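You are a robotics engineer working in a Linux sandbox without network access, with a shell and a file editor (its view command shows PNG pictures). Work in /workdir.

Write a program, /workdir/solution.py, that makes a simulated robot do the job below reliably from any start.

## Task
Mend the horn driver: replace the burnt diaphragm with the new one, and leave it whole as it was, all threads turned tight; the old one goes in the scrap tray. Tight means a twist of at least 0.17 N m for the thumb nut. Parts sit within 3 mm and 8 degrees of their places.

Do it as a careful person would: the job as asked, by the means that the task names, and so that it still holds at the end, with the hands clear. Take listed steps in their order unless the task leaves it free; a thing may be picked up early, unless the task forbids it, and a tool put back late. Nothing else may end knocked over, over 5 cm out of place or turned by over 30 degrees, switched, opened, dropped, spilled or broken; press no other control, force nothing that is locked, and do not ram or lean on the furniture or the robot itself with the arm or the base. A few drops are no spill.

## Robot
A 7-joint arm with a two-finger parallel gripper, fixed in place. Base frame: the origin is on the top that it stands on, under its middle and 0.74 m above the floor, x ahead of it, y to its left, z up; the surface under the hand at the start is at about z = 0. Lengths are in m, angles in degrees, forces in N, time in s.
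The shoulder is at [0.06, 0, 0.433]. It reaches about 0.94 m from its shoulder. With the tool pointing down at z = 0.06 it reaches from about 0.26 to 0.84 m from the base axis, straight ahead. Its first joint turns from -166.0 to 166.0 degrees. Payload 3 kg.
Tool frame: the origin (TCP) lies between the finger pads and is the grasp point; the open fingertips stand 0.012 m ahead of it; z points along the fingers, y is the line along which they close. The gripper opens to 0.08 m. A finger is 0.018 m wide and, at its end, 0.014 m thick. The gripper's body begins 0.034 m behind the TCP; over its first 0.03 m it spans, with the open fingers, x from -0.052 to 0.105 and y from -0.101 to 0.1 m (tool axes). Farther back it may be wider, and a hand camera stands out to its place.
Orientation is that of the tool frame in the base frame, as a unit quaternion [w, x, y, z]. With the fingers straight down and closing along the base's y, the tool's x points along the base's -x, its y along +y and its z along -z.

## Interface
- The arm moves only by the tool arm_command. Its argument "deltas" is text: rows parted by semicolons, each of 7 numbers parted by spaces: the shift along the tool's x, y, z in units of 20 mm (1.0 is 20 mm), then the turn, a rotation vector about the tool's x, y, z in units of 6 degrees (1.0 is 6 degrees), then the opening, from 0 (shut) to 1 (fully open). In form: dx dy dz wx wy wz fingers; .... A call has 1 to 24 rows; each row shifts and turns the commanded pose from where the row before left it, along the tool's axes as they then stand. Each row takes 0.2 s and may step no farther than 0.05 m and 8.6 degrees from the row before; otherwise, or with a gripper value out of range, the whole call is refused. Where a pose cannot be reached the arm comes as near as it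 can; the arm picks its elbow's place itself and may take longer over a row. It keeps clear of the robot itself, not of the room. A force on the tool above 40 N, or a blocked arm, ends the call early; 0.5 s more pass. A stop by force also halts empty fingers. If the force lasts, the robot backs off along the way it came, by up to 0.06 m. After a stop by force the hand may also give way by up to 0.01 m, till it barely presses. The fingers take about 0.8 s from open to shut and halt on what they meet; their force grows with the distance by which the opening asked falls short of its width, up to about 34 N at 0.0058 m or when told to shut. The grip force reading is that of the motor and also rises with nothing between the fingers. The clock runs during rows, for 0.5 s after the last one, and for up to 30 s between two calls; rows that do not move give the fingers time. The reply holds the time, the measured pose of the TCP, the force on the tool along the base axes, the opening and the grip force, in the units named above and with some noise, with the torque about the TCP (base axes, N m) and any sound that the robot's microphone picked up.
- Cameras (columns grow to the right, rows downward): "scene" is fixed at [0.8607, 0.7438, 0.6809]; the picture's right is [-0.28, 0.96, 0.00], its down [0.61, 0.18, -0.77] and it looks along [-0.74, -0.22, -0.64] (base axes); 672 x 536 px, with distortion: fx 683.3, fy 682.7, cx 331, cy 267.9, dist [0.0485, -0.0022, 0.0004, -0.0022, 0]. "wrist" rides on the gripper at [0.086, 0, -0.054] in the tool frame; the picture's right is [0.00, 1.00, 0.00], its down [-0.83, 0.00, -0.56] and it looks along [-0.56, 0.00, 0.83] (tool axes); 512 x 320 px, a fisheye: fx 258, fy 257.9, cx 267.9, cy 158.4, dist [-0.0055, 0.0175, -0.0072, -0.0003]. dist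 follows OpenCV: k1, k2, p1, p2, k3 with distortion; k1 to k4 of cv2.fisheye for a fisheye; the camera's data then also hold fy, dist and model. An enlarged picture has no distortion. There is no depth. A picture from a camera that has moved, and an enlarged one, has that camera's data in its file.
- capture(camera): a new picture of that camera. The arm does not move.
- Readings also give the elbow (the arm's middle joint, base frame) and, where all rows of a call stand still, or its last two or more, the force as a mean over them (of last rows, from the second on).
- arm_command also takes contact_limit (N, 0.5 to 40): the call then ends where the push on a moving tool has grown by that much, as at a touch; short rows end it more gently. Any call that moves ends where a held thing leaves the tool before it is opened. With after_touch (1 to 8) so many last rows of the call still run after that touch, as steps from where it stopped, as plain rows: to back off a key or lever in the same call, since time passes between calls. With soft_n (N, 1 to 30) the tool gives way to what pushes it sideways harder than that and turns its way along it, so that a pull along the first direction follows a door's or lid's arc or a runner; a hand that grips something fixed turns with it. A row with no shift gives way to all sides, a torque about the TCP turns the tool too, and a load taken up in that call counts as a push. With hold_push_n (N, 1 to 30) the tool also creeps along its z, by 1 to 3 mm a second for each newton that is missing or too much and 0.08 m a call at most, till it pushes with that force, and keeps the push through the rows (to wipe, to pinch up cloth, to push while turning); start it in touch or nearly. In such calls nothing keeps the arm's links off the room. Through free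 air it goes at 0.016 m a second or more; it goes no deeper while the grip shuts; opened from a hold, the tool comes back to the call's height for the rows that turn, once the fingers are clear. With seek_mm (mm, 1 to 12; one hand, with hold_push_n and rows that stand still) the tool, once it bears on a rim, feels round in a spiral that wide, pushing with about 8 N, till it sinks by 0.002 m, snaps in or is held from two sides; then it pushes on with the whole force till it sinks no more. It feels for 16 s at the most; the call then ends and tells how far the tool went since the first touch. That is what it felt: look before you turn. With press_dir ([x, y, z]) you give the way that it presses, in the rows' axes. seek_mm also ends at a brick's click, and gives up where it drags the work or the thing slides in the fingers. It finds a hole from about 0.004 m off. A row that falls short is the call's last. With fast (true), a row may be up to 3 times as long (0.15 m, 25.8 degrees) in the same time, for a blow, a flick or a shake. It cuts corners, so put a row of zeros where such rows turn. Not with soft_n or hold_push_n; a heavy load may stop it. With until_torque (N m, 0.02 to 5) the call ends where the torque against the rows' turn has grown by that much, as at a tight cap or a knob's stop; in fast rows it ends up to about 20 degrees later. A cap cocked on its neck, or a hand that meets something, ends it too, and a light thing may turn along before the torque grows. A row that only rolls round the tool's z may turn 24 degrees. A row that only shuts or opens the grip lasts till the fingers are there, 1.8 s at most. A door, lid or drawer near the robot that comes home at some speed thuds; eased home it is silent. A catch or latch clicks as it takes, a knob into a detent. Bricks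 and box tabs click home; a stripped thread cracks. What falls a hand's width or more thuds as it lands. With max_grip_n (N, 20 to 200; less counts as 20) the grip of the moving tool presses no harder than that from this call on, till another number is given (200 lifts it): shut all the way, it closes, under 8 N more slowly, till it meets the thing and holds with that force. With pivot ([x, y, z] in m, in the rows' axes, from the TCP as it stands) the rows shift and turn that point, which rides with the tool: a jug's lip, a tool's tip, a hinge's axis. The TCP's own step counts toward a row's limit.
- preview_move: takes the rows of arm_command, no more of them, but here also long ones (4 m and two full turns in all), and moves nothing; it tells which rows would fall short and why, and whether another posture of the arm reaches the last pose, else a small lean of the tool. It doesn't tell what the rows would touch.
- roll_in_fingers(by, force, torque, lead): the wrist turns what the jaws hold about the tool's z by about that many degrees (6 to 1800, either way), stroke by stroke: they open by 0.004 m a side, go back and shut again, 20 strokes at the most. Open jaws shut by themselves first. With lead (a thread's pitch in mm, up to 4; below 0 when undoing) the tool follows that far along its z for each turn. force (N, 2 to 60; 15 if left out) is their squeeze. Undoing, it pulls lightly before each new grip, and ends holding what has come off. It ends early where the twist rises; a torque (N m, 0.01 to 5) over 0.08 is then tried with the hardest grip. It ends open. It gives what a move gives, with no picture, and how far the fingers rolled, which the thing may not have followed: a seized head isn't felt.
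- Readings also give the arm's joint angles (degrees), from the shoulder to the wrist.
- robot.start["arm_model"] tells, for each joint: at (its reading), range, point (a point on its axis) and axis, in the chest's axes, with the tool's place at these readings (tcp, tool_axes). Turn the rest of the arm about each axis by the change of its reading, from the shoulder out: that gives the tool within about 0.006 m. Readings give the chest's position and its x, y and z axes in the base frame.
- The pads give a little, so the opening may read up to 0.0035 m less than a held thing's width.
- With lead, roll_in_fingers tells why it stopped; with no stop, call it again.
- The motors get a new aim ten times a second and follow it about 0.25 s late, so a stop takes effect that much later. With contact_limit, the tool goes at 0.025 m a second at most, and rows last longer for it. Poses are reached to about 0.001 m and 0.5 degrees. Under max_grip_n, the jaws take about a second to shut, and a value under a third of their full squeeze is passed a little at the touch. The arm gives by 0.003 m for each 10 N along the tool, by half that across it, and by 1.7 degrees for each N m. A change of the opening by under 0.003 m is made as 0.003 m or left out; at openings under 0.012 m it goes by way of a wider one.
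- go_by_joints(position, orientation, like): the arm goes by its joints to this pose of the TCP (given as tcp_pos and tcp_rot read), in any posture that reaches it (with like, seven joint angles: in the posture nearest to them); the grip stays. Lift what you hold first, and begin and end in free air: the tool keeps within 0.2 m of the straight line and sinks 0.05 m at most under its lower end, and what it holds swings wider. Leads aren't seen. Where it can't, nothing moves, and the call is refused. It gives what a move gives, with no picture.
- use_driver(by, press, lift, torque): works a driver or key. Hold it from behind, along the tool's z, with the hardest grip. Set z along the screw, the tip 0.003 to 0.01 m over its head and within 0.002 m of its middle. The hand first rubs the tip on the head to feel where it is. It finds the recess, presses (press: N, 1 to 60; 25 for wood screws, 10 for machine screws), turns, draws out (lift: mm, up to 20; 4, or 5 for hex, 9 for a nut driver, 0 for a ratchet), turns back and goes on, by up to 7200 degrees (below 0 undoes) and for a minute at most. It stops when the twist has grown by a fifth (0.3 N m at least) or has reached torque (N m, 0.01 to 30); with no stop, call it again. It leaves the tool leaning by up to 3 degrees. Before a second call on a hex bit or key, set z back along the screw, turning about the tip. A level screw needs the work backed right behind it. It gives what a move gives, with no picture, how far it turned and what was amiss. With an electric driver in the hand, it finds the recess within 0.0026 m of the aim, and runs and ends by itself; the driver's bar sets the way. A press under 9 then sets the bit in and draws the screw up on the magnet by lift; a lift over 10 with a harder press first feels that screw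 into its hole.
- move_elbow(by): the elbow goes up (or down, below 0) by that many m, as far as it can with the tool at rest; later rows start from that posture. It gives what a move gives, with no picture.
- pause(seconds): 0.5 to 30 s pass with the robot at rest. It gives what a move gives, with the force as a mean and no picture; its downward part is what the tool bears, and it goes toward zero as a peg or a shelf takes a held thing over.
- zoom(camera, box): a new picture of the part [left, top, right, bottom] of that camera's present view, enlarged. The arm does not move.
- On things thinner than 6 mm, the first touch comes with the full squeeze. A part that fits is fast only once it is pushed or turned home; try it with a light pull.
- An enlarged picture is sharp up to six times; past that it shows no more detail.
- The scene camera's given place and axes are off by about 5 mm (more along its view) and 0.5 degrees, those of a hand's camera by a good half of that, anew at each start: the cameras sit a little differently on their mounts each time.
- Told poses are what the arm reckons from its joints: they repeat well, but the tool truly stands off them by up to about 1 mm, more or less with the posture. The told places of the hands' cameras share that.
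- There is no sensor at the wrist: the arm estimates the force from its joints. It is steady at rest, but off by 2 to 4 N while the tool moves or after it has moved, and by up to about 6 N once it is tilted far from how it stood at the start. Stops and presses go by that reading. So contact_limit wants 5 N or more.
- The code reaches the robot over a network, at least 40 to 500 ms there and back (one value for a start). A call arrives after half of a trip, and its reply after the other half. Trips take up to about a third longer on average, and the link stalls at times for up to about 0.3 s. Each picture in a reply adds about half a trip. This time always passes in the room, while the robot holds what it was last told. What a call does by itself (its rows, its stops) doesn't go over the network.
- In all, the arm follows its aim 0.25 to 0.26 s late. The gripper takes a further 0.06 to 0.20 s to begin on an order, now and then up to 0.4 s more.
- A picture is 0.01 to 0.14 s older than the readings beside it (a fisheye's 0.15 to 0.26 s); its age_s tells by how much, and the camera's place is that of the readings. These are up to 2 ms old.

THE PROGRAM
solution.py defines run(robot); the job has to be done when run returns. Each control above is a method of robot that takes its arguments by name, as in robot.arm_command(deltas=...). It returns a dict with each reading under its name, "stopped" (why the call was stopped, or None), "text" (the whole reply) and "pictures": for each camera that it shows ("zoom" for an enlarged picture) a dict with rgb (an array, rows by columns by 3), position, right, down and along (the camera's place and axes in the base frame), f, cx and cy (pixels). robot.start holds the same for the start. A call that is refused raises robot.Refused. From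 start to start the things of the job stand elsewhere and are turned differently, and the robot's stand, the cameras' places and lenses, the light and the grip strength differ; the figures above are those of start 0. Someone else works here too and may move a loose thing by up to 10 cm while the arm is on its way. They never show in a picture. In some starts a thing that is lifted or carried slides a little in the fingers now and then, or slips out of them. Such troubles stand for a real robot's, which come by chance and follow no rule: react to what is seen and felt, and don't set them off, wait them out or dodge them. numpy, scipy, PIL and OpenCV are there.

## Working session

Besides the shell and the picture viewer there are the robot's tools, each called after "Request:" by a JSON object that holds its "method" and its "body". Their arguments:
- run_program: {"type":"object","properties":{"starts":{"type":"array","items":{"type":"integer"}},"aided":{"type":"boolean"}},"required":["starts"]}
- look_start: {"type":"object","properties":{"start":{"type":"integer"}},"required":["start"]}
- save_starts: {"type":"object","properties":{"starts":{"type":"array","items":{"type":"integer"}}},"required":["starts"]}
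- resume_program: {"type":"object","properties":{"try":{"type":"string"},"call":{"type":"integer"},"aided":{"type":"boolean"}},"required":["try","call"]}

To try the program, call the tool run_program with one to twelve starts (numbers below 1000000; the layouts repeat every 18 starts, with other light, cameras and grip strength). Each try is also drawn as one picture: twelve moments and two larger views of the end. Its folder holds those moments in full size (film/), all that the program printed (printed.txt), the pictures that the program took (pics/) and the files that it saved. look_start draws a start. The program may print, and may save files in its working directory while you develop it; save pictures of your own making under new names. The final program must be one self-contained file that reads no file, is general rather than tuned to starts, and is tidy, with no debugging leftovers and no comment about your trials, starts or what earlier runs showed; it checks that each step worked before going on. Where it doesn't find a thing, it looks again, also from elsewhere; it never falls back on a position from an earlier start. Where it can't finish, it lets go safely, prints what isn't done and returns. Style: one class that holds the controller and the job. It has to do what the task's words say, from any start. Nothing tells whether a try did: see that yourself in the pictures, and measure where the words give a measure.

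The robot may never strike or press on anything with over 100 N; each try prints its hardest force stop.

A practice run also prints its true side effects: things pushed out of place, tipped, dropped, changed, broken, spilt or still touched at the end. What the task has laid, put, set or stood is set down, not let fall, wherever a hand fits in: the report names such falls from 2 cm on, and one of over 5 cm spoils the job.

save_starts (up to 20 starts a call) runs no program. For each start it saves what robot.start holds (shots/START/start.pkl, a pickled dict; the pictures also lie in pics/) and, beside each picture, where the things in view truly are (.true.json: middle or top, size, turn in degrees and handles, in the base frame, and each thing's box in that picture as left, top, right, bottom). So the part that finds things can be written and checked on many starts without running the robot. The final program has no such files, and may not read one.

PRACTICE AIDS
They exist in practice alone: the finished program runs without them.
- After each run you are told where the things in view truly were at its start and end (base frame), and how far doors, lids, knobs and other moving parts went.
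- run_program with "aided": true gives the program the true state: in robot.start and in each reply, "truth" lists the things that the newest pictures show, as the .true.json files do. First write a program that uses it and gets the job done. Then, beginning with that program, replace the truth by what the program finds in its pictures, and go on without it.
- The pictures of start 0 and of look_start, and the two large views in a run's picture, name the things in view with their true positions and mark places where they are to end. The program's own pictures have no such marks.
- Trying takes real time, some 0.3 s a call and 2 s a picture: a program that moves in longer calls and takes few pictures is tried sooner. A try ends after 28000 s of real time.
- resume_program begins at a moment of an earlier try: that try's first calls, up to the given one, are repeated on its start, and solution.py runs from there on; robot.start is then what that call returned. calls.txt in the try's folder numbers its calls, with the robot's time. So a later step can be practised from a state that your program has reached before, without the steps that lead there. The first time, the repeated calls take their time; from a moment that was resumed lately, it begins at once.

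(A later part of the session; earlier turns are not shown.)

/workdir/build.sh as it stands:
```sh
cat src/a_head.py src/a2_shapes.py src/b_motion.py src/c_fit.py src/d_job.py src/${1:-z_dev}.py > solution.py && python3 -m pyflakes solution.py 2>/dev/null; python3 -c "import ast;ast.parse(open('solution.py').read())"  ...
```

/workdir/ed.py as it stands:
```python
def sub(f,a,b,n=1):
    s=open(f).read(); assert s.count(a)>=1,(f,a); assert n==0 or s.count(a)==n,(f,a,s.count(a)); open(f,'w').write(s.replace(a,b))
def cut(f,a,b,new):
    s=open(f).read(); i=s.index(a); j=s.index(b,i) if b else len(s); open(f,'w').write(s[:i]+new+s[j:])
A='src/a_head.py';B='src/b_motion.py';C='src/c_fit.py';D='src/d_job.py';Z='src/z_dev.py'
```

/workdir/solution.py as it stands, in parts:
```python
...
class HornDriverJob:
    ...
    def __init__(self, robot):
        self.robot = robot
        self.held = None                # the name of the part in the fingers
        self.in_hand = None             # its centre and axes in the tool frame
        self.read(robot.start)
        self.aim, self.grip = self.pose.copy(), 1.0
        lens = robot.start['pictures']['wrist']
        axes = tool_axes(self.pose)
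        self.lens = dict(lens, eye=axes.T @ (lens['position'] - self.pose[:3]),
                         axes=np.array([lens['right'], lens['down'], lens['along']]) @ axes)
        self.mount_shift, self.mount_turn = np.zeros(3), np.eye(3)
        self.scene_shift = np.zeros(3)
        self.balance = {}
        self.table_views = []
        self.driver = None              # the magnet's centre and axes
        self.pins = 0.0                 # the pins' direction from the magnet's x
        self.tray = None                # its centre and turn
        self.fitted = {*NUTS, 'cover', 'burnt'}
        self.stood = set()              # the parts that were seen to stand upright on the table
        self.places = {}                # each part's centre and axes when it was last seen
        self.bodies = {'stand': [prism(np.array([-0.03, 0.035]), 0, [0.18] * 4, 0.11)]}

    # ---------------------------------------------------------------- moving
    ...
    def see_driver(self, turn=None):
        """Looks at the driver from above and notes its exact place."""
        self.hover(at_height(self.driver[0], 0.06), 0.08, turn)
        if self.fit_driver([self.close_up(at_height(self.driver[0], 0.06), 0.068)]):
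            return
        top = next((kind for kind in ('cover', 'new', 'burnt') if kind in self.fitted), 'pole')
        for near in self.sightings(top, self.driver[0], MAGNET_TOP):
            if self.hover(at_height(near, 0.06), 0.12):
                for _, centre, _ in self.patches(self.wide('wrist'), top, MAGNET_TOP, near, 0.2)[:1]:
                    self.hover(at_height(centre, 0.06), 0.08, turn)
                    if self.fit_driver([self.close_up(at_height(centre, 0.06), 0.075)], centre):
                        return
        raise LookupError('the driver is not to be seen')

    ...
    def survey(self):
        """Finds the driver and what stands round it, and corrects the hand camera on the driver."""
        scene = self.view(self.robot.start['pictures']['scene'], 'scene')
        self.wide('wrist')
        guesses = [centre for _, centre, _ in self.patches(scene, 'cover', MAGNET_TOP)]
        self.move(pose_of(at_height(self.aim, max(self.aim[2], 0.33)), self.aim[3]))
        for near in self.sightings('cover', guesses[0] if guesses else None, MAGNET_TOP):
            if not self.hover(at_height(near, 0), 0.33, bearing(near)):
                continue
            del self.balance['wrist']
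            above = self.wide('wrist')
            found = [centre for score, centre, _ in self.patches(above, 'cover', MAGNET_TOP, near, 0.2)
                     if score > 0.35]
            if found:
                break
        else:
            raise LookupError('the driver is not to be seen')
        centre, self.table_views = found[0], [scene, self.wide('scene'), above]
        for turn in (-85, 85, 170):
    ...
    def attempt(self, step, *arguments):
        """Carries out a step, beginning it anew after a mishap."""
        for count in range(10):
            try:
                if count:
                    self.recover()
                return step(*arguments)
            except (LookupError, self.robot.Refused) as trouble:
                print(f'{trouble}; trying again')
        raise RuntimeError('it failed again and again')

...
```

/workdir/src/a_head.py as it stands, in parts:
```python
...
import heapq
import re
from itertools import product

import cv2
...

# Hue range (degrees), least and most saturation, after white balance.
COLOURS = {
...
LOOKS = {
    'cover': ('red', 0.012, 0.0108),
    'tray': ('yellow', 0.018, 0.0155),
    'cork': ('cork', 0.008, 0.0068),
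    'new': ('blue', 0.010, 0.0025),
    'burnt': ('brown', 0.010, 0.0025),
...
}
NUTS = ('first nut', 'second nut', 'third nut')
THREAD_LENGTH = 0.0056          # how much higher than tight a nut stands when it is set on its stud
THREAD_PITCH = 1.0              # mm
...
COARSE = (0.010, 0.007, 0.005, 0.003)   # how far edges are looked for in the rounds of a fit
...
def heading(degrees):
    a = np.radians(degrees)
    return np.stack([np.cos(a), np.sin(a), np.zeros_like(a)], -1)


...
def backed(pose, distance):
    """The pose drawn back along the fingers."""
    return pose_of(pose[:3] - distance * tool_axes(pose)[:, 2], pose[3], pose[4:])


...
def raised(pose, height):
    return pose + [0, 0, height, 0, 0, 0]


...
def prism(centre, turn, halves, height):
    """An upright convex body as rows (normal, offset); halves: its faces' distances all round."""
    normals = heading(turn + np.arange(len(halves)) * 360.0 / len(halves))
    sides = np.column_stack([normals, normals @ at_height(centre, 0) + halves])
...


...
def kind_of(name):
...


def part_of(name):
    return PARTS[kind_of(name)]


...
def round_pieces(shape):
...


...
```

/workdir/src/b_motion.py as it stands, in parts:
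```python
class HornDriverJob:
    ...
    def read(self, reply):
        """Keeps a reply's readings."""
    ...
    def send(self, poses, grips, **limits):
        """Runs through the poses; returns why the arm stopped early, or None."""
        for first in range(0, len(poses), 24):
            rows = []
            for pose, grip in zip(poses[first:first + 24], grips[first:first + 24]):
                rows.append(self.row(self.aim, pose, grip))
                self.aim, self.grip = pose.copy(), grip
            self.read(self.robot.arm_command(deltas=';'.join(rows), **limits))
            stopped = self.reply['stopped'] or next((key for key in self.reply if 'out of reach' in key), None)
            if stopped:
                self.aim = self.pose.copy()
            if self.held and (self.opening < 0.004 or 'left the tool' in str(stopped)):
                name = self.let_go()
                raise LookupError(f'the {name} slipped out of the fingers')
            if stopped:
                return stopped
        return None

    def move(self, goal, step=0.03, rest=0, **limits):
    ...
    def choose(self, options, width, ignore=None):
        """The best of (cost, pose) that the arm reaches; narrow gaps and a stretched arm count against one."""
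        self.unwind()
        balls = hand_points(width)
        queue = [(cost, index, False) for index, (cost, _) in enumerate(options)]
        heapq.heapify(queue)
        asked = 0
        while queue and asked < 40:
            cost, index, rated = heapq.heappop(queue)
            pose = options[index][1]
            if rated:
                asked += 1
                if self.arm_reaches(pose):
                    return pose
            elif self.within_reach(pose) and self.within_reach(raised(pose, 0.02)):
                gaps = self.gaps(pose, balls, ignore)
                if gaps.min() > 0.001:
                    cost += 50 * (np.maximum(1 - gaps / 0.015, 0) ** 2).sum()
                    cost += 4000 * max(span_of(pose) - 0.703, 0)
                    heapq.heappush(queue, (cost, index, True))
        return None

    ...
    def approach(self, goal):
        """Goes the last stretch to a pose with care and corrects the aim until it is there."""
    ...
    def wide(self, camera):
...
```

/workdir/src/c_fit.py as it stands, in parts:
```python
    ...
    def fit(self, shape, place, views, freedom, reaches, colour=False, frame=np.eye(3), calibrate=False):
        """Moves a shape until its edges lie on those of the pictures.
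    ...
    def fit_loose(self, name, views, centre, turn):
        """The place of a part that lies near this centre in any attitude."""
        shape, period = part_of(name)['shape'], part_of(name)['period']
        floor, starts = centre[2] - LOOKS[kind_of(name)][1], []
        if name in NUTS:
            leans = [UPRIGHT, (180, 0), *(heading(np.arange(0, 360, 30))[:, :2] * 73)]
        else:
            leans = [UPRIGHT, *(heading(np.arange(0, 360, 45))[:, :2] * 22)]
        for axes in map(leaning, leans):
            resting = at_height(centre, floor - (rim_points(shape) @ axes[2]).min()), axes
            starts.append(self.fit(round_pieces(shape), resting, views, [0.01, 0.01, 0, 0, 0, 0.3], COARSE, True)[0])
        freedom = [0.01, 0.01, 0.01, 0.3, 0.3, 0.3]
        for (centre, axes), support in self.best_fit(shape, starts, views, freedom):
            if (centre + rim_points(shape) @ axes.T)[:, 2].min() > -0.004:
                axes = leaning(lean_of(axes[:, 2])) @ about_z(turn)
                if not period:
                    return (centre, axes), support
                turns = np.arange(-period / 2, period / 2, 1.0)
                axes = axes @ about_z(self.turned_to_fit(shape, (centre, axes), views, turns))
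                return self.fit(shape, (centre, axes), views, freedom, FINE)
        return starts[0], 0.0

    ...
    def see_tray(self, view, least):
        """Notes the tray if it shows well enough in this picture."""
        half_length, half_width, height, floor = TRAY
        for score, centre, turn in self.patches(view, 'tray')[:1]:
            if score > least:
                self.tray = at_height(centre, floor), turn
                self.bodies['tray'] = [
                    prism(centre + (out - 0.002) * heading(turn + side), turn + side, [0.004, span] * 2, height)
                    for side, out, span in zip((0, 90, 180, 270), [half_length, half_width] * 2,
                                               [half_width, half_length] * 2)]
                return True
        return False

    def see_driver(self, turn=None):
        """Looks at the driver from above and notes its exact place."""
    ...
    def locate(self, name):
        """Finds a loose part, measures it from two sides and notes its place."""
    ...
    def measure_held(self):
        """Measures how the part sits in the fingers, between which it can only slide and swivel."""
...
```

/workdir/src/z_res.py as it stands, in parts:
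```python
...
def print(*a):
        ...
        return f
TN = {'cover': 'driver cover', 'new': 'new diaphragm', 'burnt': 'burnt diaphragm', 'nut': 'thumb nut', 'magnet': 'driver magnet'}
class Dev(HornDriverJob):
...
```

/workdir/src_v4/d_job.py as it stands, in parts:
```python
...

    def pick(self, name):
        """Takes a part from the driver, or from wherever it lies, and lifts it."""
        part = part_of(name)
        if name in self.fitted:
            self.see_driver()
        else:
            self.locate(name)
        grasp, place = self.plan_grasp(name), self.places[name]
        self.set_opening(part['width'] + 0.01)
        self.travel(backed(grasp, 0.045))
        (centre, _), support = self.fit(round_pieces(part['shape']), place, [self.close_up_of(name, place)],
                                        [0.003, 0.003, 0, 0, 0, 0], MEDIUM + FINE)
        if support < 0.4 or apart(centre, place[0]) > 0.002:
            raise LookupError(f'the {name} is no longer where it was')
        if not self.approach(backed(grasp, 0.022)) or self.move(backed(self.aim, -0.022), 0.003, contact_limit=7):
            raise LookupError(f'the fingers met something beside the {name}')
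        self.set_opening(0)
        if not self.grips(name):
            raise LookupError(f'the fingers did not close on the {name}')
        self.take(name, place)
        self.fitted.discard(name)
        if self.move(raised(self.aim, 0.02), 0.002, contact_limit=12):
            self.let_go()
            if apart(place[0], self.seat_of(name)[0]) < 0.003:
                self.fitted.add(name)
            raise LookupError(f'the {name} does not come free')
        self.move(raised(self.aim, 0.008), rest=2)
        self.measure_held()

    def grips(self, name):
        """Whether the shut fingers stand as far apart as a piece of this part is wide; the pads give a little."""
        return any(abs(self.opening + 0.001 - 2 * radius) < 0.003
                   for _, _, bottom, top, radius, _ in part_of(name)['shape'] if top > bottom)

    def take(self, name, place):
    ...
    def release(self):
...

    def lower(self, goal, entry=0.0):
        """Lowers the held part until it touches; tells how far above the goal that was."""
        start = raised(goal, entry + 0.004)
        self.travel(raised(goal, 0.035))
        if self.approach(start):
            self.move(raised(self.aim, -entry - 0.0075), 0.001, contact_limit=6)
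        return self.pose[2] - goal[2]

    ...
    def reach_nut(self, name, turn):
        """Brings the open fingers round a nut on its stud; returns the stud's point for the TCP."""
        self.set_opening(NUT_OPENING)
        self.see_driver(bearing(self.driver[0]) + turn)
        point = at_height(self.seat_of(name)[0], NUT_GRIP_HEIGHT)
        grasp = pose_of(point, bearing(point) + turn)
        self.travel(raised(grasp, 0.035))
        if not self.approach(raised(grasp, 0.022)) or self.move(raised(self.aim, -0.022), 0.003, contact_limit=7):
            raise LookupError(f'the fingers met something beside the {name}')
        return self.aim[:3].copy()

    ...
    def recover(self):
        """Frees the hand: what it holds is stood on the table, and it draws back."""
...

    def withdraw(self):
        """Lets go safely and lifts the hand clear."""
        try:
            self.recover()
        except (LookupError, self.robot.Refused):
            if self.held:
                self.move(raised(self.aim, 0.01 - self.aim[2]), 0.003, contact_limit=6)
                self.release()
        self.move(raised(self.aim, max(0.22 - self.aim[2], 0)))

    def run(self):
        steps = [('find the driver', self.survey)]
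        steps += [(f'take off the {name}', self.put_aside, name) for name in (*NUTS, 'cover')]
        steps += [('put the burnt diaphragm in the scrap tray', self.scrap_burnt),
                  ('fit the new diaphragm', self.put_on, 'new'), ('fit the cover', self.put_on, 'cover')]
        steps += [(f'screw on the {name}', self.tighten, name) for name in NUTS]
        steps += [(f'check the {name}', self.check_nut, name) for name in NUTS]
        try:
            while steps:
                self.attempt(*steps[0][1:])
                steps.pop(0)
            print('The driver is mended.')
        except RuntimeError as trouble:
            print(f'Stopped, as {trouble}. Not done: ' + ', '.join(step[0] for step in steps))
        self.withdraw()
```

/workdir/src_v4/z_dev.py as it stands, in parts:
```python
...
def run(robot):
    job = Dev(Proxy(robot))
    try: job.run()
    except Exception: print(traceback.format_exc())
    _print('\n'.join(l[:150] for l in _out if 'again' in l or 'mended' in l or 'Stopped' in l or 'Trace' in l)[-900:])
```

```bash
cd /workdir && rm -rf src_v5 && cp -r src src_v5 && cat > e4.py <<'EOF'
from ed import *
import re
for f in (A,'src/a2_shapes.py',B,C,D):
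    s=open(f).read()
    s=s.replace("'new'","NEW").replace("'burnt'","BURNT").replace("'cover'","COVER")
    open(f,'w').write(s)
sub(A,"NUTS = ('first nut', 'second nut', 'third nut')\n","")
sub(A,"# Hue range (degrees)","COVER, NEW, BURNT = 'cover', 'new diaphragm', 'burnt diaphragm'\nNUTS = ('first nut', 'second nut', 'third nut')\n\n# Hue range (degrees)")
sub(B,'''            stopped = self.reply['stopped'] or next((key for key in self.reply if 'out of reach' in key), None)
''','''            fell_short = next((key for key in self.reply if 'out of reach' in key), None)
            stopped = self.reply['stopped'] or fell_short
''')
sub(B,'"""The best of (cost, pose) that the arm reaches; narrow gaps and a stretched arm count against one."""','"""The best of (cost, pose) that the arm reaches; narrow gaps and a long reach cost extra."""')
sub(C,'''            starts.append(self.fit(round_pieces(shape), resting, views, [0.01, 0.01, 0, 0, 0, 0.3], COARSE, True)[0])
''','''            resting, _ = self.fit(round_pieces(shape), resting, views, [0.01, 0.01, 0, 0, 0, 0.3], COARSE, True)
            starts.append(resting)
''')
sub(C,'''        floor, starts = centre[2] - LOOKS[kind_of(name)][1], []
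''','''        floor, sliding, starts = centre[2] - LOOKS[kind_of(name)][1], [0.01, 0.01, 0, 0, 0, 0.3], []
''')
sub(C,'''            resting, _ = self.fit(round_pieces(shape), resting, views, [0.01, 0.01, 0, 0, 0, 0.3], COARSE, True)
            starts.append(resting)
''','''            starts.append(self.fit(round_pieces(shape), resting, views, sliding, COARSE, colour=True)[0])
''')
sub(C,'''                self.bodies['tray'] = [
                    prism(centre + (out - 0.002) * heading(turn + side), turn + side, [0.004, span] * 2, height)
                    for side, out, span in zip((0, 90, 180, 270), [half_length, half_width] * 2,
                                               [half_width, half_length] * 2)]
''','''                halves = [half_length, half_width] * 2
                self.bodies['tray'] = [
                    prism(centre + (out - 0.002) * heading(side), side, [0.004, span] * 2, height)
                    for side, out, span in zip(turn + np.arange(0, 360, 90), halves, halves[::-1])]
''')
sub(D,'''        if not self.approach(backed(grasp, 0.022)) or self.move(backed(self.aim, -0.022), 0.003, contact_limit=7):
            raise LookupError(f'the fingers met something beside the {name}')
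''','''        self.close_in(name, grasp)
''')
sub(D,'''        if not self.approach(raised(grasp, 0.022)) or self.move(raised(self.aim, -0.022), 0.003, contact_limit=7):
            raise LookupError(f'the fingers met something beside the {name}')
''','''        self.close_in(name, grasp)
''')
sub(D,'''    def pick(self, name):
        """Takes a part from the driver, or from wherever it lies, and lifts it."""
        part = part_of(name)
        if name in self.fitted:
            self.see_driver()
        else:
            self.locate(name)
''','''    def close_in(self, name, grasp):
        """Brings the open fingers round a part, feeling for anything in their way."""
        arrived = self.approach(backed(grasp, 0.022))
        if not arrived or self.move(backed(self.aim, -0.022), 0.003, contact_limit=7):
            raise LookupError(f'the fingers met something beside the {name}')

    def pick(self, name):
        """Takes a part from the driver, or from wherever it lies, and lifts it."""
        part, loose = part_of(name), name not in self.fitted
        if loose:
            self.locate(name)
        else:
            self.see_driver()
''')
sub(D,'''        self.move(raised(self.aim, 0.008), rest=2)
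        self.measure_held()

    def grips''','''        self.move(raised(self.aim, 0.008), rest=2)
        depth = self.in_hand[0][2]
        self.measure_held()
        if loose and self.in_hand[0][2] > depth + 0.008:
            self.put_straight_down()
            raise LookupError(f'the {name} slides in the fingers')

    def grips''')
sub(D,'"""Whether the shut fingers stand as far apart as a piece of this part is wide; the pads give a little."""','"""Whether the shut fingers stand as far apart as a piece of this part is wide."""')
sub(D,'''    def lower(self, goal''','''    def put_straight_down(self):
        """Lowers the held part where the hand is until it touches, and lets go of it."""
        self.move(raised(self.aim, 0.008 - self.aim[2]), 0.002, contact_limit=6)
        self.release()

    def lower(self, goal''')
cut(D,"    def withdraw(self):","    def run(self):",'''    def withdraw(self):
        """Lets go safely and lifts the hand clear."""
        with suppress(LookupError, self.robot.Refused):
            self.recover()
        with suppress(LookupError, self.robot.Refused):
            if self.held:
                self.put_straight_down()
        self.move(raised(self.aim, max(0.22 - self.aim[2], 0)))

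''')
sub(A,"import re\n","import re\nfrom contextlib import suppress\n")
sub(D,'''        steps += [('put the burnt diaphragm in the scrap tray', self.scrap_burnt),
                  ('fit the new diaphragm', self.put_on, NEW), ('fit the cover', self.put_on, COVER)]
''','''        steps += [(f'put the {BURNT} in the scrap tray', self.scrap_burnt)]
        steps += [(f'fit the {name}', self.put_on, name) for name in (NEW, COVER)]
''')
sub(Z,"'new': 'new diaphragm', 'burnt': 'burnt diaphragm'","NEW: NEW, BURNT: BURNT")
EOF
python3 e4.py && sh build.sh z_final && awk 'length>110{print FILENAME":"FNR": "length": "$0}' src/a_head.py src/a2_shapes.py src/b_motion.py src/c_fit.py src/d_job.py; grep -n "NEW\|BURNT" solution.py | cut -c1-150; python3 -m pyflakes solution.py; python3 -m pycodestyle --max-line-length=110 solution.py 2>&1 | head
```

```text
1469 solution.py
24:COVER, NEW, BURNT = 'cover', 'new diaphragm', 'burnt diaphragm'
42:    NEW: ('blue', 0.010, 0.0025),
43:    BURNT: ('brown', 0.010, 0.0025),
77:    NEW: diaphragm('blue'),
78:    BURNT: diaphragm('brown'),
420:        self.fitted = {*NUTS, COVER, BURNT}
647:        if floor == 0 and name in (*NUTS, BURNT, NEW):
854:        turn = self.pins if name in (NEW, BURNT) else 0
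918:        top = next((kind for kind in (COVER, NEW, BURNT) if kind in self.fitted), 'pole')
1058:        for score, seen, _ in self.patches(scene, NEW)[:1]:
1060:                self.note(NEW, (seen, np.eye(3)))
1078:            elif name == NEW:
1182:            wanted = {'magnet': 0.075, 'leaflet': 0.16, 'stand': 0.13, NEW: 0.1}.get(other, 0.05)
1368:            if BURNT not in self.fitted:
1369:                self.locate(BURNT)
1370:                off = np.abs(about_z(turn).T @ (self.places[BURNT][0] - centre))
1373:            self.pick(BURNT)
1454:        steps += [(f'put the {BURNT} in the scrap tray', self.scrap_burnt)]
1455:        steps += [(f'fit the {name}', self.put_on, name) for name in (NEW, COVER)]
python3.13: No module named pycodestyle
python3.13: No module named pyflakes
```

```bash
cd /workdir && sh build.sh && cp solution.py sol_041.py
```

```text
1561 solution.py
```

Request:
{"method": "run_program", "body": {"starts": [54,55,57,59,60,61,63,65,66,67,68,69], "aided": true}}

```text
start 54: the program ran to its end; ended at 1250 s after 549 calls; force stops 0; side effects: none; picture: runs/041_start54/film.png
truly, at the start (base frame, m): new diaphragm middle [0.026, 0.519, 0.017], turned -152.0 degrees; driver cover middle [0.155, 0.552, 0.063], turned 45.0 degrees; thumb nut middle [0.123, 0.584, 0.073], turned 45.0 degrees; thumb nut middle [0.144, 0.507, 0.073], turned 45.0 degrees; thumb nut middle [0.2, 0.563, 0.073], turned 45.0 degrees; scrap top [0.354, 0.778, 0.004], turned 41.0 degrees
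truly, at the end (base frame, m): driver cover middle [0.156, 0.552, 0.063], turned 44.0 degrees; thumb nut middle [0.125, 0.585, 0.072], turned -117.0 degrees; thumb nut middle [0.143, 0.508, 0.072], turned -124.0 degrees; thumb nut middle [0.201, 0.563, 0.072], turned -70.0 degrees; burnt diaphragm middle [0.34, 0.773, 0.011], turned -51.0 degrees; scrap top [0.348, 0.777, 0.004], turned 41.0 degrees; driver magnet middle [0.156, 0.552, 0.033], turned 44.0 degrees; cork rest middle [0.031, 0.47, 0.009], turned 44.0 degrees; driver leaflet middle [0.013, 0.764, 0.133], turned 50.0 degrees; scrap tray middle [0.348, 0.777, 0.014], turned 41.0 degrees
the new diaphragm sits askew in the fingers; trying again
The driver is mended.

start 55: the program ran to its end; ended at 1287 s after 528 calls; force stops 0; side effects: none; picture: runs/041_start55/film.png
truly, at the start (base frame, m): new diaphragm middle [0.228, 0.715, 0.007], turned -153.0 degrees; driver cover middle [0.28, 0.6, 0.063], turned -90.0 degrees; thumb nut middle [0.326, 0.6, 0.073], turned -90.0 degrees; thumb nut middle [0.257, 0.64, 0.073], turned -90.0 degrees; thumb nut middle [0.257, 0.56, 0.073], turned -90.0 degrees; scrap top [0.3, 0.3, 0.004], turned -94.0 degrees; scrap tray middle [0.3, 0.3, 0.014], turned -94.0 degrees; driver magnet middle [0.28, 0.6, 0.033], turned -90.0 degrees; driver leaflet middle [0.551, 0.644, 0.133], turned -105.0 degrees
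truly, at the end (base frame, m): driver cover middle [0.279, 0.601, 0.063], turned -92.0 degrees; thumb nut middle [0.325, 0.6, 0.072], turned 162.0 degrees; thumb nut middle [0.257, 0.641, 0.072], turned -96.0 degrees; thumb nut middle [0.255, 0.561, 0.072], turned -119.0 degrees; burnt diaphragm middle [0.299, 0.299, 0.011], turned -69.0 degrees; scrap top [0.3, 0.3, 0.004], turned -94.0 degrees; driver magnet middle [0.279, 0.601, 0.033], turned -91.0 degrees; driver leaflet middle [0.551, 0.644, 0.133], turned -105.0 degrees; cork rest middle [0.27, 0.83, 0.009], turned -82.0 degrees; scrap tray middle [0.3, 0.3, 0.014], turned -94.0 degrees
this hold on the new diaphragm does not suit its seat; trying again
The driver is mended.

start 57: the program ran to its end; ended at 1297 s after 572 calls; force stops 0; side effects: none; picture: runs/041_start57/film.png
truly, at the start (base frame, m): new diaphragm middle [0.067, -0.777, 0.011], turned 39.0 degrees; driver cover middle [0.12, -0.5, 0.063], turned 90.0 degrees; thumb nut middle [0.074, -0.5, 0.073], turned 90.0 degrees; thumb nut middle [0.143, -0.54, 0.073], turned 90.0 degrees; thumb nut middle [0.143, -0.46, 0.073], turned 90.0 degrees; scrap top [0.1, -0.2, 0.004], turned 86.0 degrees; driver magnet middle [0.12, -0.5, 0.033], turned 90.0 degrees; scrap tray middle [0.1, -0.2, 0.014], turned 86.0 degrees
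truly, at the end (base frame, m): driver cover middle [0.12, -0.499, 0.063], turned 88.0 degrees; thumb nut middle [0.074, -0.498, 0.072], turned 1.0 degrees; thumb nut middle [0.142, -0.539, 0.072], turned -92.0 degrees; thumb nut middle [0.144, -0.46, 0.072], turned -19.0 degrees; burnt diaphragm middle [0.096, -0.213, 0.011], turned -176.0 degrees; scrap top [0.1, -0.2, 0.004], turned 86.0 degrees; driver magnet middle [0.12, -0.499, 0.033], turned 89.0 degrees; cork rest middle [0.054, -0.713, 0.009], turned 78.0 degrees; driver leaflet middle [-0.176, -0.483, 0.133], turned 97.0 degrees; scrap tray middle [0.1, -0.2, 0.014], turned 86.0 degrees
the new diaphragm sits askew in the fingers; trying again
the third nut slipped out of the fingers; trying again
The driver is mended.

start 59: the program ran to its end; ended at 1230 s after 521 calls; force stops 0; side effects: none; picture: runs/041_start59/film.png
truly, at the start (base frame, m): new diaphragm middle [0.421, 0.581, 0.007], turned -163.0 degrees; driver cover middle [0.281, 0.6, 0.063], turned -90.0 degrees; thumb nut middle [0.326, 0.6, 0.073], turned -90.0 degrees; thumb nut middle [0.257, 0.64, 0.073], turned -90.0 degrees; thumb nut middle [0.257, 0.56, 0.073], turned -90.0 degrees; scrap top [0.3, 0.3, 0.004], turned -94.0 degrees; scrap tray middle [0.3, 0.3, 0.014], turned -94.0 degrees; driver magnet middle [0.28, 0.6, 0.033], turned -90.0 degrees; driver leaflet middle [0.594, 0.559, 0.133], turned -98.0 degrees
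truly, at the end (base frame, m): driver cover middle [0.28, 0.599, 0.063], turned -90.0 degrees; thumb nut middle [0.325, 0.6, 0.072], turned 169.0 degrees; thumb nut middle [0.256, 0.639, 0.072], turned -96.0 degrees; thumb nut middle [0.256, 0.559, 0.072], turned 174.0 degrees; burnt diaphragm middle [0.301, 0.299, 0.011], turned -78.0 degrees; scrap top [0.3, 0.3, 0.004], turned -94.0 degrees; driver magnet middle [0.279, 0.599, 0.033], turned -90.0 degrees; driver leaflet middle [0.594, 0.559, 0.133], turned -98.0 degrees; cork rest middle [0.27, 0.83, 0.009], turned -82.0 degrees; scrap tray middle [0.3, 0.3, 0.014], turned -94.0 degrees
The driver is mended.

start 60: the program ran to its end; ended at 1300 s after 542 calls; force stops 0; side effects: none; picture: runs/041_start60/film.png
truly, at the start (base frame, m): new diaphragm middle [0.794, 0.262, 0.007], turned -69.0 degrees; driver cover middle [0.65, 0.169, 0.063], turned 180.0 degrees; thumb nut middle [0.65, 0.124, 0.073], turned 180.0 degrees; thumb nut middle [0.69, 0.193, 0.073], turned 180.0 degrees; thumb nut middle [0.61, 0.193, 0.073], turned 180.0 degrees; scrap top [0.35, 0.15, 0.004], turned 176.0 degrees; scrap tray middle [0.35, 0.15, 0.014], turned 176.0 degrees
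truly, at the end (base frame, m): driver cover middle [0.649, 0.169, 0.063], turned 179.0 degrees; thumb nut middle [0.649, 0.123, 0.072], turned 91.0 degrees; thumb nut middle [0.689, 0.192, 0.072], turned 87.0 degrees; thumb nut middle [0.609, 0.193, 0.072], turned 77.0 degrees; burnt diaphragm middle [0.349, 0.15, 0.011], turned -153.0 degrees; scrap top [0.35, 0.15, 0.004], turned 176.0 degrees; driver magnet middle [0.649, 0.169, 0.033], turned 180.0 degrees; driver leaflet middle [0.699, -0.074, 0.133], turned 172.0 degrees; cork rest middle [0.877, 0.27, 0.009], turned -141.0 degrees; scrap tray middle [0.35, 0.15, 0.014], turned 176.0 degrees
the new diaphragm sits askew in the fingers; trying again
The driver is mended.

start 61: the program ran to its end; ended at 1449 s after 575 calls; force stops 0; side effects: none; picture: runs/041_start61/film.png
truly, at the start (base frame, m): new diaphragm middle [0.24, 0.752, 0.007], turned -69.0 degrees; driver cover middle [0.281, 0.5, 0.063], turned -90.0 degrees; thumb nut middle [0.326, 0.5, 0.073], turned -90.0 degrees; thumb nut middle [0.257, 0.54, 0.073], turned -90.0 degrees; thumb nut middle [0.257, 0.46, 0.073], turned -90.0 degrees; scrap top [0.3, 0.2, 0.004], turned -94.0 degrees; driver magnet middle [0.28, 0.5, 0.033], turned -90.0 degrees; cork rest middle [0.208, 0.669, 0.009], turned -49.0 degrees; scrap tray middle [0.3, 0.2, 0.014], turned -94.0 degrees
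truly, at the end (base frame, m): driver cover middle [0.281, 0.5, 0.063], turned -90.0 degrees; thumb nut middle [0.326, 0.499, 0.072], turned 178.0 degrees; thumb nut middle [0.257, 0.539, 0.072], turned 92.0 degrees; thumb nut middle [0.257, 0.459, 0.072], turned 170.0 degrees; burnt diaphragm middle [0.298, 0.202, 0.011], turned -120.0 degrees; scrap top [0.3, 0.2, 0.004], turned -94.0 degrees; driver magnet middle [0.28, 0.499, 0.033], turned -90.0 degrees; driver leaflet middle [0.555, 0.511, 0.133], turned -106.0 degrees; cork rest middle [0.208, 0.669, 0.009], turned -49.0 degrees; scrap tray middle [0.3, 0.2, 0.014], turned -94.0 degrees
the new diaphragm sits askew in the fingers; trying again
the cover is no longer where it was; trying again
The driver is mended.

start 63: the simulator could not run this start; take another

start 65: the program ran to its end; ended at 1208 s after 496 calls; force stops 0; side effects: none; picture: runs/041_start65/film.png
truly, at the start (base frame, m): new diaphragm middle [0.175, 0.749, 0.007], turned -156.0 degrees; driver cover middle [0.281, 0.5, 0.063], turned -90.0 degrees; thumb nut middle [0.326, 0.5, 0.073], turned -90.0 degrees; thumb nut middle [0.257, 0.54, 0.073], turned -90.0 degrees; thumb nut middle [0.257, 0.46, 0.073], turned -90.0 degrees; scrap top [0.3, 0.2, 0.004], turned -94.0 degrees; scrap tray middle [0.3, 0.2, 0.014], turned -94.0 degrees; driver magnet middle [0.28, 0.5, 0.033], turned -90.0 degrees; driver leaflet middle [0.555, 0.517, 0.133], turned -99.0 degrees
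truly, at the end (base frame, m): driver cover middle [0.28, 0.5, 0.063], turned -90.0 degrees; thumb nut middle [0.326, 0.499, 0.072], turned -173.0 degrees; thumb nut middle [0.258, 0.539, 0.072], turned 179.0 degrees; thumb nut middle [0.257, 0.46, 0.072], turned 173.0 degrees; burnt diaphragm middle [0.299, 0.2, 0.011], turned -66.0 degrees; scrap top [0.3, 0.2, 0.004], turned -94.0 degrees; driver magnet middle [0.28, 0.499, 0.033], turned -90.0 degrees; driver leaflet middle [0.555, 0.517, 0.133], turned -99.0 degrees; cork rest middle [0.27, 0.73, 0.009], turned -82.0 degrees; scrap tray middle [0.3, 0.2, 0.014], turned -94.0 degrees
The driver is mended.

start 66: the program ran to its end; ended at 1129 s after 503 calls; force stops 0; side effects: none; picture: runs/041_start66/film.png
truly, at the start (base frame, m): new diaphragm middle [0.105, 0.757, 0.013], turned 5.0 degrees; driver cover middle [0.28, 0.6, 0.063], turned -90.0 degrees; thumb nut middle [0.326, 0.6, 0.073], turned -90.0 degrees; thumb nut middle [0.257, 0.64, 0.073], turned -90.0 degrees; thumb nut middle [0.257, 0.56, 0.073], turned -90.0 degrees; scrap top [0.3, 0.3, 0.004], turned -94.0 degrees; driver magnet middle [0.28, 0.6, 0.033], turned -90.0 degrees; cork rest middle [0.14, 0.804, 0.009], turned -55.0 degrees; scrap tray middle [0.3, 0.3, 0.014], turned -94.0 degrees
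truly, at the end (base frame, m): driver cover middle [0.282, 0.601, 0.063], turned -89.0 degrees; thumb nut middle [0.328, 0.601, 0.072], turned 176.0 degrees; thumb nut middle [0.258, 0.639, 0.072], turned 172.0 degrees; thumb nut middle [0.259, 0.56, 0.072], turned -168.0 degrees; burnt diaphragm middle [0.299, 0.3, 0.011], turned -68.0 degrees; scrap top [0.3, 0.3, 0.004], turned -94.0 degrees; driver magnet middle [0.282, 0.6, 0.033], turned -89.0 degrees; driver leaflet middle [0.562, 0.602, 0.133], turned -87.0 degrees; cork rest middle [0.14, 0.804, 0.009], turned -55.0 degrees; scrap tray middle [0.3, 0.3, 0.014], turned -94.0 degrees
The driver is mended.

start 67: the program ran to its end; ended at 1171 s after 534 calls; force stops 0; side effects: none; picture: runs/041_start67/film.png
truly, at the start (base frame, m): new diaphragm middle [0.825, 0.157, 0.011], turned 131.0 degrees; driver cover middle [0.65, 0.17, 0.063], turned -180.0 degrees; thumb nut middle [0.65, 0.124, 0.073], turned -180.0 degrees; thumb nut middle [0.69, 0.193, 0.073], turned -180.0 degrees; thumb nut middle [0.61, 0.193, 0.073], turned -180.0 degrees; scrap top [0.35, 0.15, 0.004], turned 176.0 degrees; scrap tray middle [0.35, 0.15, 0.014], turned 176.0 degrees
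truly, at the end (base frame, m): driver cover middle [0.651, 0.17, 0.063], turned 179.0 degrees; thumb nut middle [0.65, 0.124, 0.072], turned -13.0 degrees; thumb nut middle [0.69, 0.193, 0.072], turned 73.0 degrees; thumb nut middle [0.611, 0.194, 0.072], turned 81.0 degrees; burnt diaphragm middle [0.351, 0.151, 0.011], turned -152.0 degrees; scrap top [0.35, 0.15, 0.004], turned 176.0 degrees; driver magnet middle [0.65, 0.17, 0.033], turned 180.0 degrees; cork rest middle [0.786, 0.1, 0.009], turned 178.0 degrees; driver leaflet middle [0.582, -0.104, 0.133], turned 172.0 degrees; scrap tray middle [0.35, 0.15, 0.014], turned 176.0 degrees
the new diaphragm sits askew in the fingers; trying again
The driver is mended.

start 68: the program ran to its end; ended at 1313 s after 528 calls; force stops 0; side effects: none; picture: runs/041_start68/film.png
truly, at the start (base frame, m): new diaphragm middle [0.609, 0.414, 0.007], turned 26.0 degrees; driver cover middle [0.481, 0.438, 0.063], turned -135.0 degrees; thumb nut middle [0.513, 0.406, 0.073], turned -135.0 degrees; thumb nut middle [0.493, 0.483, 0.073], turned -135.0 degrees; thumb nut middle [0.436, 0.427, 0.073], turned -135.0 degrees; scrap top [0.283, 0.212, 0.004], turned -139.0 degrees; driver leaflet middle [0.716, 0.237, 0.133], turned -131.0 degrees; scrap tray middle [0.283, 0.212, 0.014], turned -139.0 degrees; driver magnet middle [0.481, 0.438, 0.033], turned -135.0 degrees
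truly, at the end (base frame, m): driver cover middle [0.483, 0.437, 0.063], turned -136.0 degrees; thumb nut middle [0.514, 0.405, 0.072], turned 122.0 degrees; thumb nut middle [0.494, 0.482, 0.072], turned 51.0 degrees; thumb nut middle [0.437, 0.426, 0.072], turned 129.0 degrees; burnt diaphragm middle [0.282, 0.212, 0.011], turned -106.0 degrees; scrap top [0.283, 0.212, 0.004], turned -139.0 degrees; driver magnet middle [0.482, 0.437, 0.033], turned -136.0 degrees; driver leaflet middle [0.716, 0.237, 0.133], turned -131.0 degrees; cork rest middle [0.636, 0.608, 0.009], turned -127.0 degrees; scrap tray middle [0.283, 0.212, 0.014], turned -139.0 degrees
The driver is mended.

start 69: the program ran to its end; ended at 1163 s after 554 calls; force stops 0; side effects: none; picture: runs/041_start69/film.png
truly, at the start (base frame, m): new diaphragm middle [0.603, 0.432, 0.007], turned -149.0 degrees; driver cover middle [0.623, 0.297, 0.063], turned -135.0 degrees; thumb nut middle [0.655, 0.265, 0.073], turned -135.0 degrees; thumb nut middle [0.634, 0.342, 0.073], turned -135.0 degrees; thumb nut middle [0.578, 0.285, 0.073], turned -135.0 degrees; scrap top [0.424, 0.071, 0.004], turned -139.0 degrees; scrap tray middle [0.424, 0.071, 0.014], turned -139.0 degrees; driver leaflet middle [0.737, 0.08, 0.133], turned -123.0 degrees
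truly, at the end (base frame, m): driver cover middle [0.622, 0.295, 0.063], turned -133.0 degrees; thumb nut middle [0.655, 0.265, 0.072], turned 101.0 degrees; thumb nut middle [0.632, 0.341, 0.072], turned 103.0 degrees; thumb nut middle [0.578, 0.283, 0.072], turned 131.0 degrees; burnt diaphragm middle [0.429, 0.07, 0.011], turned -164.0 degrees; scrap top [0.424, 0.071, 0.004], turned -139.0 degrees; driver magnet middle [0.622, 0.296, 0.033], turned -133.0 degrees; driver leaflet middle [0.737, 0.08, 0.133], turned -123.0 degrees; cork rest middle [0.778, 0.467, 0.009], turned -127.0 degrees; scrap tray middle [0.424, 0.071, 0.014], turned -139.0 degrees
the third nut slipped out of the fingers; trying again
the third nut slipped out of the fingers; trying again
The driver is mended.
```

```bash
cd /workdir; cl(){ grep -v elbow runs/041_start$1/log.txt | sed 's/([-0-9. ]*)//g' | cut -c1-180; }; cl 54 | sed -n '/scrap_burnt/,/put_on new/p'; echo; cl 55 | sed -n '/put_on new/,/put_on cover/p'; for s in 54 55 57 59 60 61 65 66 67 68 69; do echo "=== $s"; cl $s | grep -E "!|UNWIND|sound|preview|rolled|takes False" | grep -v "twist at the wrist rose" | cut -c1-100 | tr '\n' '|' | sed 's/   */ /g; s/rolled //g' | cut -c1-900; echo; done
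```

```text
[179 388s] == step scrap_burnt
[182 392s] tray True (array([351., 779.,   4.]), 41)
[185 396s] driver [155.9 552.7   0. ] yaw 44.9 tilt 0.0 sup 0.83 pins 0.0 true [156. 551.  33.] yaw 45.0 tilt 0
[186 396s] grasp burnt diaphragm [155.9 552.7  65.7] turn-az 105 lean [ 0. -0.] gap 1.4
[192 406s] take burnt diaphragm precheck 0.96 open 0.0508 grip 37.6 F [-1.1, -3.4, 1.0]
[195 409s] held burnt diaphragm [0.1 0.  7.7] lean [-0.1  0.1] yaw -139.9 sup 0.96 open 0.0508
[203 431s] lower burnt diaphragm [341.5 770.3  26.6] turn-az 20 lean [ 20.8 -12. ] above 0.2 miss [0.5 1.1 0.2]
[206 434s] shows burnt diaphragm [340.8 774.6  12.5] yaw -51.1 tilt 0.0 sup 0.98 true [340. 773.  11.] yaw -51.0 tilt 0
[209 436s] tray True (array([349., 783.,   4.]), 41)
[212 438s] shows burnt diaphragm [340.5 773.7  12.5] yaw -51.3 tilt 0.0 sup 0.99 true [340. 773.  11.] yaw -51.0 tilt 0
[212 438s] == step put_on new diaphragm

[214 503s] == step put_on new diaphragm
[221 515s] loose new diaphragm [228.1 715.4   8.5] yaw 26.9 tilt 0.2 sup 0.99 true [228. 715.   7.] yaw -153.0 tilt 0
[223 515s] grasp new diaphragm [228.1 715.4  16.5] turn-az 180 lean [ 0.2 -0. ] gap 11.4
[233 539s] take new diaphragm precheck 0.98 open 0.0503 grip 42.8 F [1.0, 0.0, 1.1]
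[236 544s] held new diaphragm [ 0.1 -0.4  7.6] lean [-0.1 -0.2] yaw 129.6 sup 0.99 open 0.0503
this hold on the new diaphragm does not suit its seat; trying again
[241 556s] lower new diaphragm [150.7 693.8  16.1] turn-az 110 lean [-0.1 -0.2] above -0.1 miss [ 0.1  0.8 -0.2]
[244 560s] shows new diaphragm [150.6 694.8   8.5] yaw -38.0 tilt 0.0 sup 0.99 true [151. 695.   7.] yaw 142.0 tilt 0
[247 563s] shows new diaphragm [151.  694.7   8.5] yaw -37.9 tilt 0.0 sup 0.98 true [151. 695.   7.] yaw 142.0 tilt 0
[248 563s] grasp new diaphragm [151.  694.7  16.5] turn-az 100 lean [ 0. -0.] gap 15.7
[254 576s] take new diaphragm precheck 0.98 open 0.0508 grip 42.9 F [0.3, 1.1, 1.6]
[257 580s] held new diaphragm [ 0.1 -0.   7.9] lean [0.3 0.4] yaw 140.0 sup 0.98 open 0.0508
[261 586s] driver [280.3 600.1   0. ] yaw 30.1 tilt 0.0 sup 0.73 pins 60 true [280. 600.  33.] yaw -90.0 tilt 0
[264 592s] held new diaphragm [-0.2 -0.   7.8] lean [0.3 0.4] yaw 139.8 sup 0.97 open 0.0508
[269 603s] lower new diaphragm [280.4 600.   65.5] turn-az 60 lean [0. 0.] above 0.0 miss [0.4 0.6 0.1]
[274 609s] driver [280.4 599.9   0. ] yaw 30.0 tilt 0.0 sup 0.86 pins 60 true [280. 600.  33.] yaw -90.0 tilt 0
[274 609s] == step put_on cover
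=== 54
 242.0| 294.0| 2.0| 276.0| 1.0| 266.0| 2.0| 294.0| 1.0| 61.0| 64.0| 2.0| 2.0|

=== 55
 256.0| 1.0| 325.0| 2.0| 256.0| 2.0| 2.0| 1.0| 2.0|

=== 57
 264.0| 65.0| 1.0| 263.0| 2.0| sound 447 thud| ! 447 arm_command stopped in row 7: the held thing left the tool; the commanded pose is F [0.5, | 270.0| 2.0| 2.0| 491.0| 1.0| 2.0|

=== 59
 500.0| 199.0| 309.0| 1.0| 255.0| 2.0| 242.0| 2.0| 2.0| 364.0| 2.0| 1.0|

=== 60
 242.0| 2.0| 255.0| 2.0| 255.0| 1.0| 2.0| 2.0| 2.0|

=== 61
 255.0| 61.0| 17.0| 291.0| 310.0| 315.0| 78.0| 2.0| 500.0| 2.0| 16.0| 2.0| 500.0| 2.0|

=== 65
 267.0| 13.0| 278.0| 16.0| 255.0| 2.0| 160.0| 78.0| 2.0| 2.0| 2.0|

=== 66
 242.0| 2.0| 255.0| 1.0| 243.0| 0.0| 1.0| 2.0| 42.0|

=== 67
 256.0| 2.0| 315.0| 64.0| 1.0| 255.0| 481.0| 15.0| 2.0| 2.0| 22.0|

=== 68
 242.0| 2.0| 255.0| 64.0| 304.0| 1.0| 256.0| 2.0| 2.0| 2.0| 74.0| 2.0|

=== 69
 sound 153 thud| ! 153 arm_command stopped in row 7: the held thing left the tool; the commanded pose is F [1.5, | ! 181 arm_command stopped in row 12: the held thing left the tool; the commanded pose is F [3.1, | 241.0| 1.0| 255.0| 1.0| 242.0| 1.0| 2.0| 1.0| 2.0|
```

```bash
cd /workdir && cat > e5.py <<'EOF'
from ed import *
sub(C,"        self.wide('wrist')\n        guesses","        guesses")
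sub(C,"            del self.balance['wrist']\n","            self.balance.pop('wrist', None)                 # the colours are balanced round the driver\n")
sub(B,"        self.bodies = {'stand': [prism(np.array([-0.03, 0.035]), 0, [0.18] * 4, 0.11)]}\n",
"        # What the arm has to keep clear of; at first that is only the robot's own stand.\n        self.bodies = {'stand': [prism(np.array([-0.03, 0.035]), 0, [0.18] * 4, 0.11)]}\n")
sub(D,"print(f'{trouble}; trying again')","print(f'Setback: {trouble}.')")
sub(D,"raise RuntimeError('it failed again and again')","raise RuntimeError('a step failed again and again')")
sub(Z,"if 'again' in l or","if 'Setback' in l or")
EOF
python3 e5.py && sh build.sh z_final && sed -n '1,100p' solution.py && sed -n '/^class /,/def read/p' solution.py && sed -n '/def recover/,$p' solution.py; grep -n -i "truth\|open(\|pickle\|trial\|debug\|start [0-9]" solution.py
```

```text
1469 solution.py
"""Replace the burnt diaphragm of a horn driver and close the driver again."""
import heapq
import re
from contextlib import suppress
from itertools import product

import cv2
import numpy as np
from scipy.ndimage import gaussian_filter1d
from scipy.spatial.transform import Rotation

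UP = np.array([0.0, 0.0, 1.0])
UPRIGHT = (0.0, 0.0)
FINGERS_DOWN = np.diag([-1.0, 1.0, -1.0])
SHOULDER = np.array([0.06, 0.0, 0.433])
UPPER_ARM, FOREARM = 0.3266, 0.3928
WRIST_BEND = -17.0              # the least angle from the forearm's line outward to the fingers
FOLDED, STRETCHED = 0.235, 0.718    # the least and the most from the shoulder to the wrist
PLAIN_POSTURE = (-8.0, 0.0, 136.0, 0.0, 52.0, 0.0)     # joints two to seven, elbow up
FULL_OPENING = 0.08
FINGERTIP = 0.012               # how far the fingers reach beyond the TCP
TURN_RANGE = (-95.0, 185.0)     # the hand's turn from its bearing that suits the last joint

COVER, NEW, BURNT = 'cover', 'new diaphragm', 'burnt diaphragm'
NUTS = ('first nut', 'second nut', 'third nut')

# Hue range (degrees), least and most saturation, after white balance.
COLOURS = {
    'red': (-18, 16, 0.42, 1.0),
    'blue': (195, 260, 0.25, 1.0),
    'yellow': (36, 56, 0.60, 1.0),
    'brass': (24, 62, 0.35, 1.0),
    'cork': (22, 38, 0.38, 0.72),
    'brown': (9, 28, 0.1, 1.0),
}
GLARE = 195                     # polished brass may mirror a lamp and look all but white
# Colour, height at which it shows, and area, of the things as they are told in a wide picture.
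LOOKS = {
    COVER: ('red', 0.012, 0.0108),
    'tray': ('yellow', 0.018, 0.0155),
    'cork': ('cork', 0.008, 0.0068),
    NEW: ('blue', 0.010, 0.0025),
    BURNT: ('brown', 0.010, 0.0025),
    'nut': ('brass', 0.018, 0.0007),
    'pole': ('red', 0.0, 0.00053),
}
LEAFLET = (0.21, 0.0965, 0.265)  # half width, half depth, height
TRAY = (0.065, 0.055, 0.028, 0.004)  # half length, half width, height, floor

# A shape is a list of upright pieces (x, y, bottom, top, radius, colour); one without height is a
# circle on a face. A part's origin is the middle of the piece by which it is gripped.
STUDS = [(0.0, 0.046), (-0.03984, -0.023), (0.03984, -0.023)]
PIN_RADIUS = 0.02175
MAGNET_TOP, COVER_TOP, PIN_TOP, STUD_TOP = 0.0523, 0.057, 0.0595, 0.0652


def diaphragm(colour):
    shape = [(0, 0, -0.0055, 0.0055, 0.02595, colour), (0, 0, 0.0055, 0.0055, 0.0172, None)]
    shape += [(x, 0, 0.0055, 0.0055, 0.0018, None) for x in (-PIN_RADIUS, PIN_RADIUS)]
    return dict(shape=shape, size=0.027, foot=0.0085, width=0.052, depth=0.008,
                seat=0.0577, entry=0.007, play=0.0007, period=180)


# size: of a ball round the origin that holds the part; foot: the origin's height on the table;
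# width: in the jaws; depth: of the origin ahead of the TCP; seat: the origin's height when it is
# home on the driver; entry: how far it slides down its pins or studs; play: how far aside it still
# finds them; period: of its symmetry.
PARTS = {
    'nut': dict(shape=[(0, 0, -0.0255, -0.0055, 0.0065, 'brass'), (0, 0, -0.0055, 0.0045, 0.0125, 'brass'),
                       (0, 0, 0.0055, 0.0055, 0.0115, None)],
                size=0.026, foot=0.0255, width=0.025, depth=0.0005,
                seat=0.0827, entry=0.003, play=0.0011, period=None),
    COVER: dict(shape=[(0, 0, -0.013, -0.0083, 0.058, 'red'), (0, 0, -0.0083, 0.0078, 0.030, None),
                         *[(x, y, -0.0083, -0.0083, 0.0035, None) for x, y in STUDS]],
                  size=0.06, foot=0.013, width=0.060, depth=0.0065,
                  seat=0.0653, entry=0.013, play=0.0007, period=120),
    NEW: diaphragm('blue'),
    BURNT: diaphragm('brown'),
}
THREAD_LENGTH = 0.0056          # how much higher than tight a nut stands when it is set on its stud
THREAD_PITCH = 1.0              # mm
NUT_GRIP_HEIGHT = 0.089         # keeps the fingertips above the cover's boss
NUT_OPENING = 0.034
STROKE = (-73.0, 163.0)         # the hand's turn from its bearing at the two ends of a stroke
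TIGHT = 0.2                     # N m

COARSE = (0.010, 0.007, 0.005, 0.003)   # how far edges are looked for in the rounds of a fit
MEDIUM = (0.003, 0.002, 0.0015)
FINE = (0.0015, 0.001, 0.0007, 0.0007)


def about_z(degrees):
    return Rotation.from_euler('z', degrees, degrees=True).as_matrix()


def spin(vector):
    return Rotation.from_rotvec(vector).as_matrix()


def heading(degrees):
class HornDriverJob:
    """Drives the arm, reads the pictures and carries out the repair.

    A step raises LookupError when a part is not where it was taken to be; the step is then
    begun anew with a fresh look. RuntimeError means that the job cannot go on.
    """

    def __init__(self, robot):
        self.robot = robot
        self.held = None                # the name of the part in the fingers
        self.in_hand = None             # its centre and axes in the tool frame
        self.read(robot.start)
        self.aim, self.grip = self.pose.copy(), 1.0
        lens = robot.start['pictures']['wrist']
        axes = tool_axes(self.pose)
        self.lens = dict(lens, eye=axes.T @ (lens['position'] - self.pose[:3]),
                         axes=np.array([lens['right'], lens['down'], lens['along']]) @ axes)
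        self.mount_shift, self.mount_turn = np.zeros(3), np.eye(3)
        self.scene_shift = np.zeros(3)
        self.balance = {}
        self.table_views = []
        self.driver = None              # the magnet's centre and axes
        self.pins = 0.0                 # the pins' direction from the magnet's x
        self.tray = None                # its centre and turn
        self.fitted = {*NUTS, COVER, BURNT}
        self.stood = set()              # the parts that were seen to stand upright on the table
        self.places = {}                # each part's centre and axes when it was last seen
        # What the arm has to keep clear of; at first that is only the robot's own stand.
        self.bodies = {'stand': [prism(np.array([-0.03, 0.035]), 0, [0.18] * 4, 0.11)]}

    # ---------------------------------------------------------------- moving

    def read(self, reply):
    def recover(self):
        """Frees the hand: what it holds is stood on the table, and it draws back."""
        self.aim = self.pose.copy()
        if self.held:
            self.move(raised(self.aim, 0.03), 0.01)
            self.park()
        else:
            self.set_opening(min(self.opening + 0.008, FULL_OPENING))
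            self.move(backed(self.aim, 0.045 * (self.aim[2] < 0.12)), 0.01)

    def attempt(self, step, *arguments):
        """Carries out a step, beginning it anew after a mishap."""
        for count in range(10):
            try:
                if count:
                    self.recover()
                return step(*arguments)
            except (LookupError, self.robot.Refused) as trouble:
                print(f'Setback: {trouble}.')
        raise RuntimeError('a step failed again and again')

    def withdraw(self):
        """Lets go safely and lifts the hand clear."""
        with suppress(LookupError, self.robot.Refused):
            self.recover()
        with suppress(LookupError, self.robot.Refused):
            if self.held:
                self.put_straight_down()
        self.move(raised(self.aim, max(0.22 - self.aim[2], 0)))

    def run(self):
        steps = [('find the driver', self.survey)]
        steps += [(f'take off the {name}', self.put_aside, name) for name in (*NUTS, COVER)]
        steps += [(f'put the {BURNT} in the scrap tray', self.scrap_burnt)]
        steps += [(f'fit the {name}', self.put_on, name) for name in (NEW, COVER)]
        steps += [(f'screw on the {name}', self.tighten, name) for name in NUTS]
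        steps += [(f'check the {name}', self.check_nut, name) for name in NUTS]
        try:
            while steps:
                self.attempt(*steps[0][1:])
                steps.pop(0)
            print('The driver is mended.')
        except RuntimeError as trouble:
            print(f'Stopped, as {trouble}. Not done: ' + ', '.join(step[0] for step in steps))
        self.withdraw()


def run(robot):
    HornDriverJob(robot).run()
```

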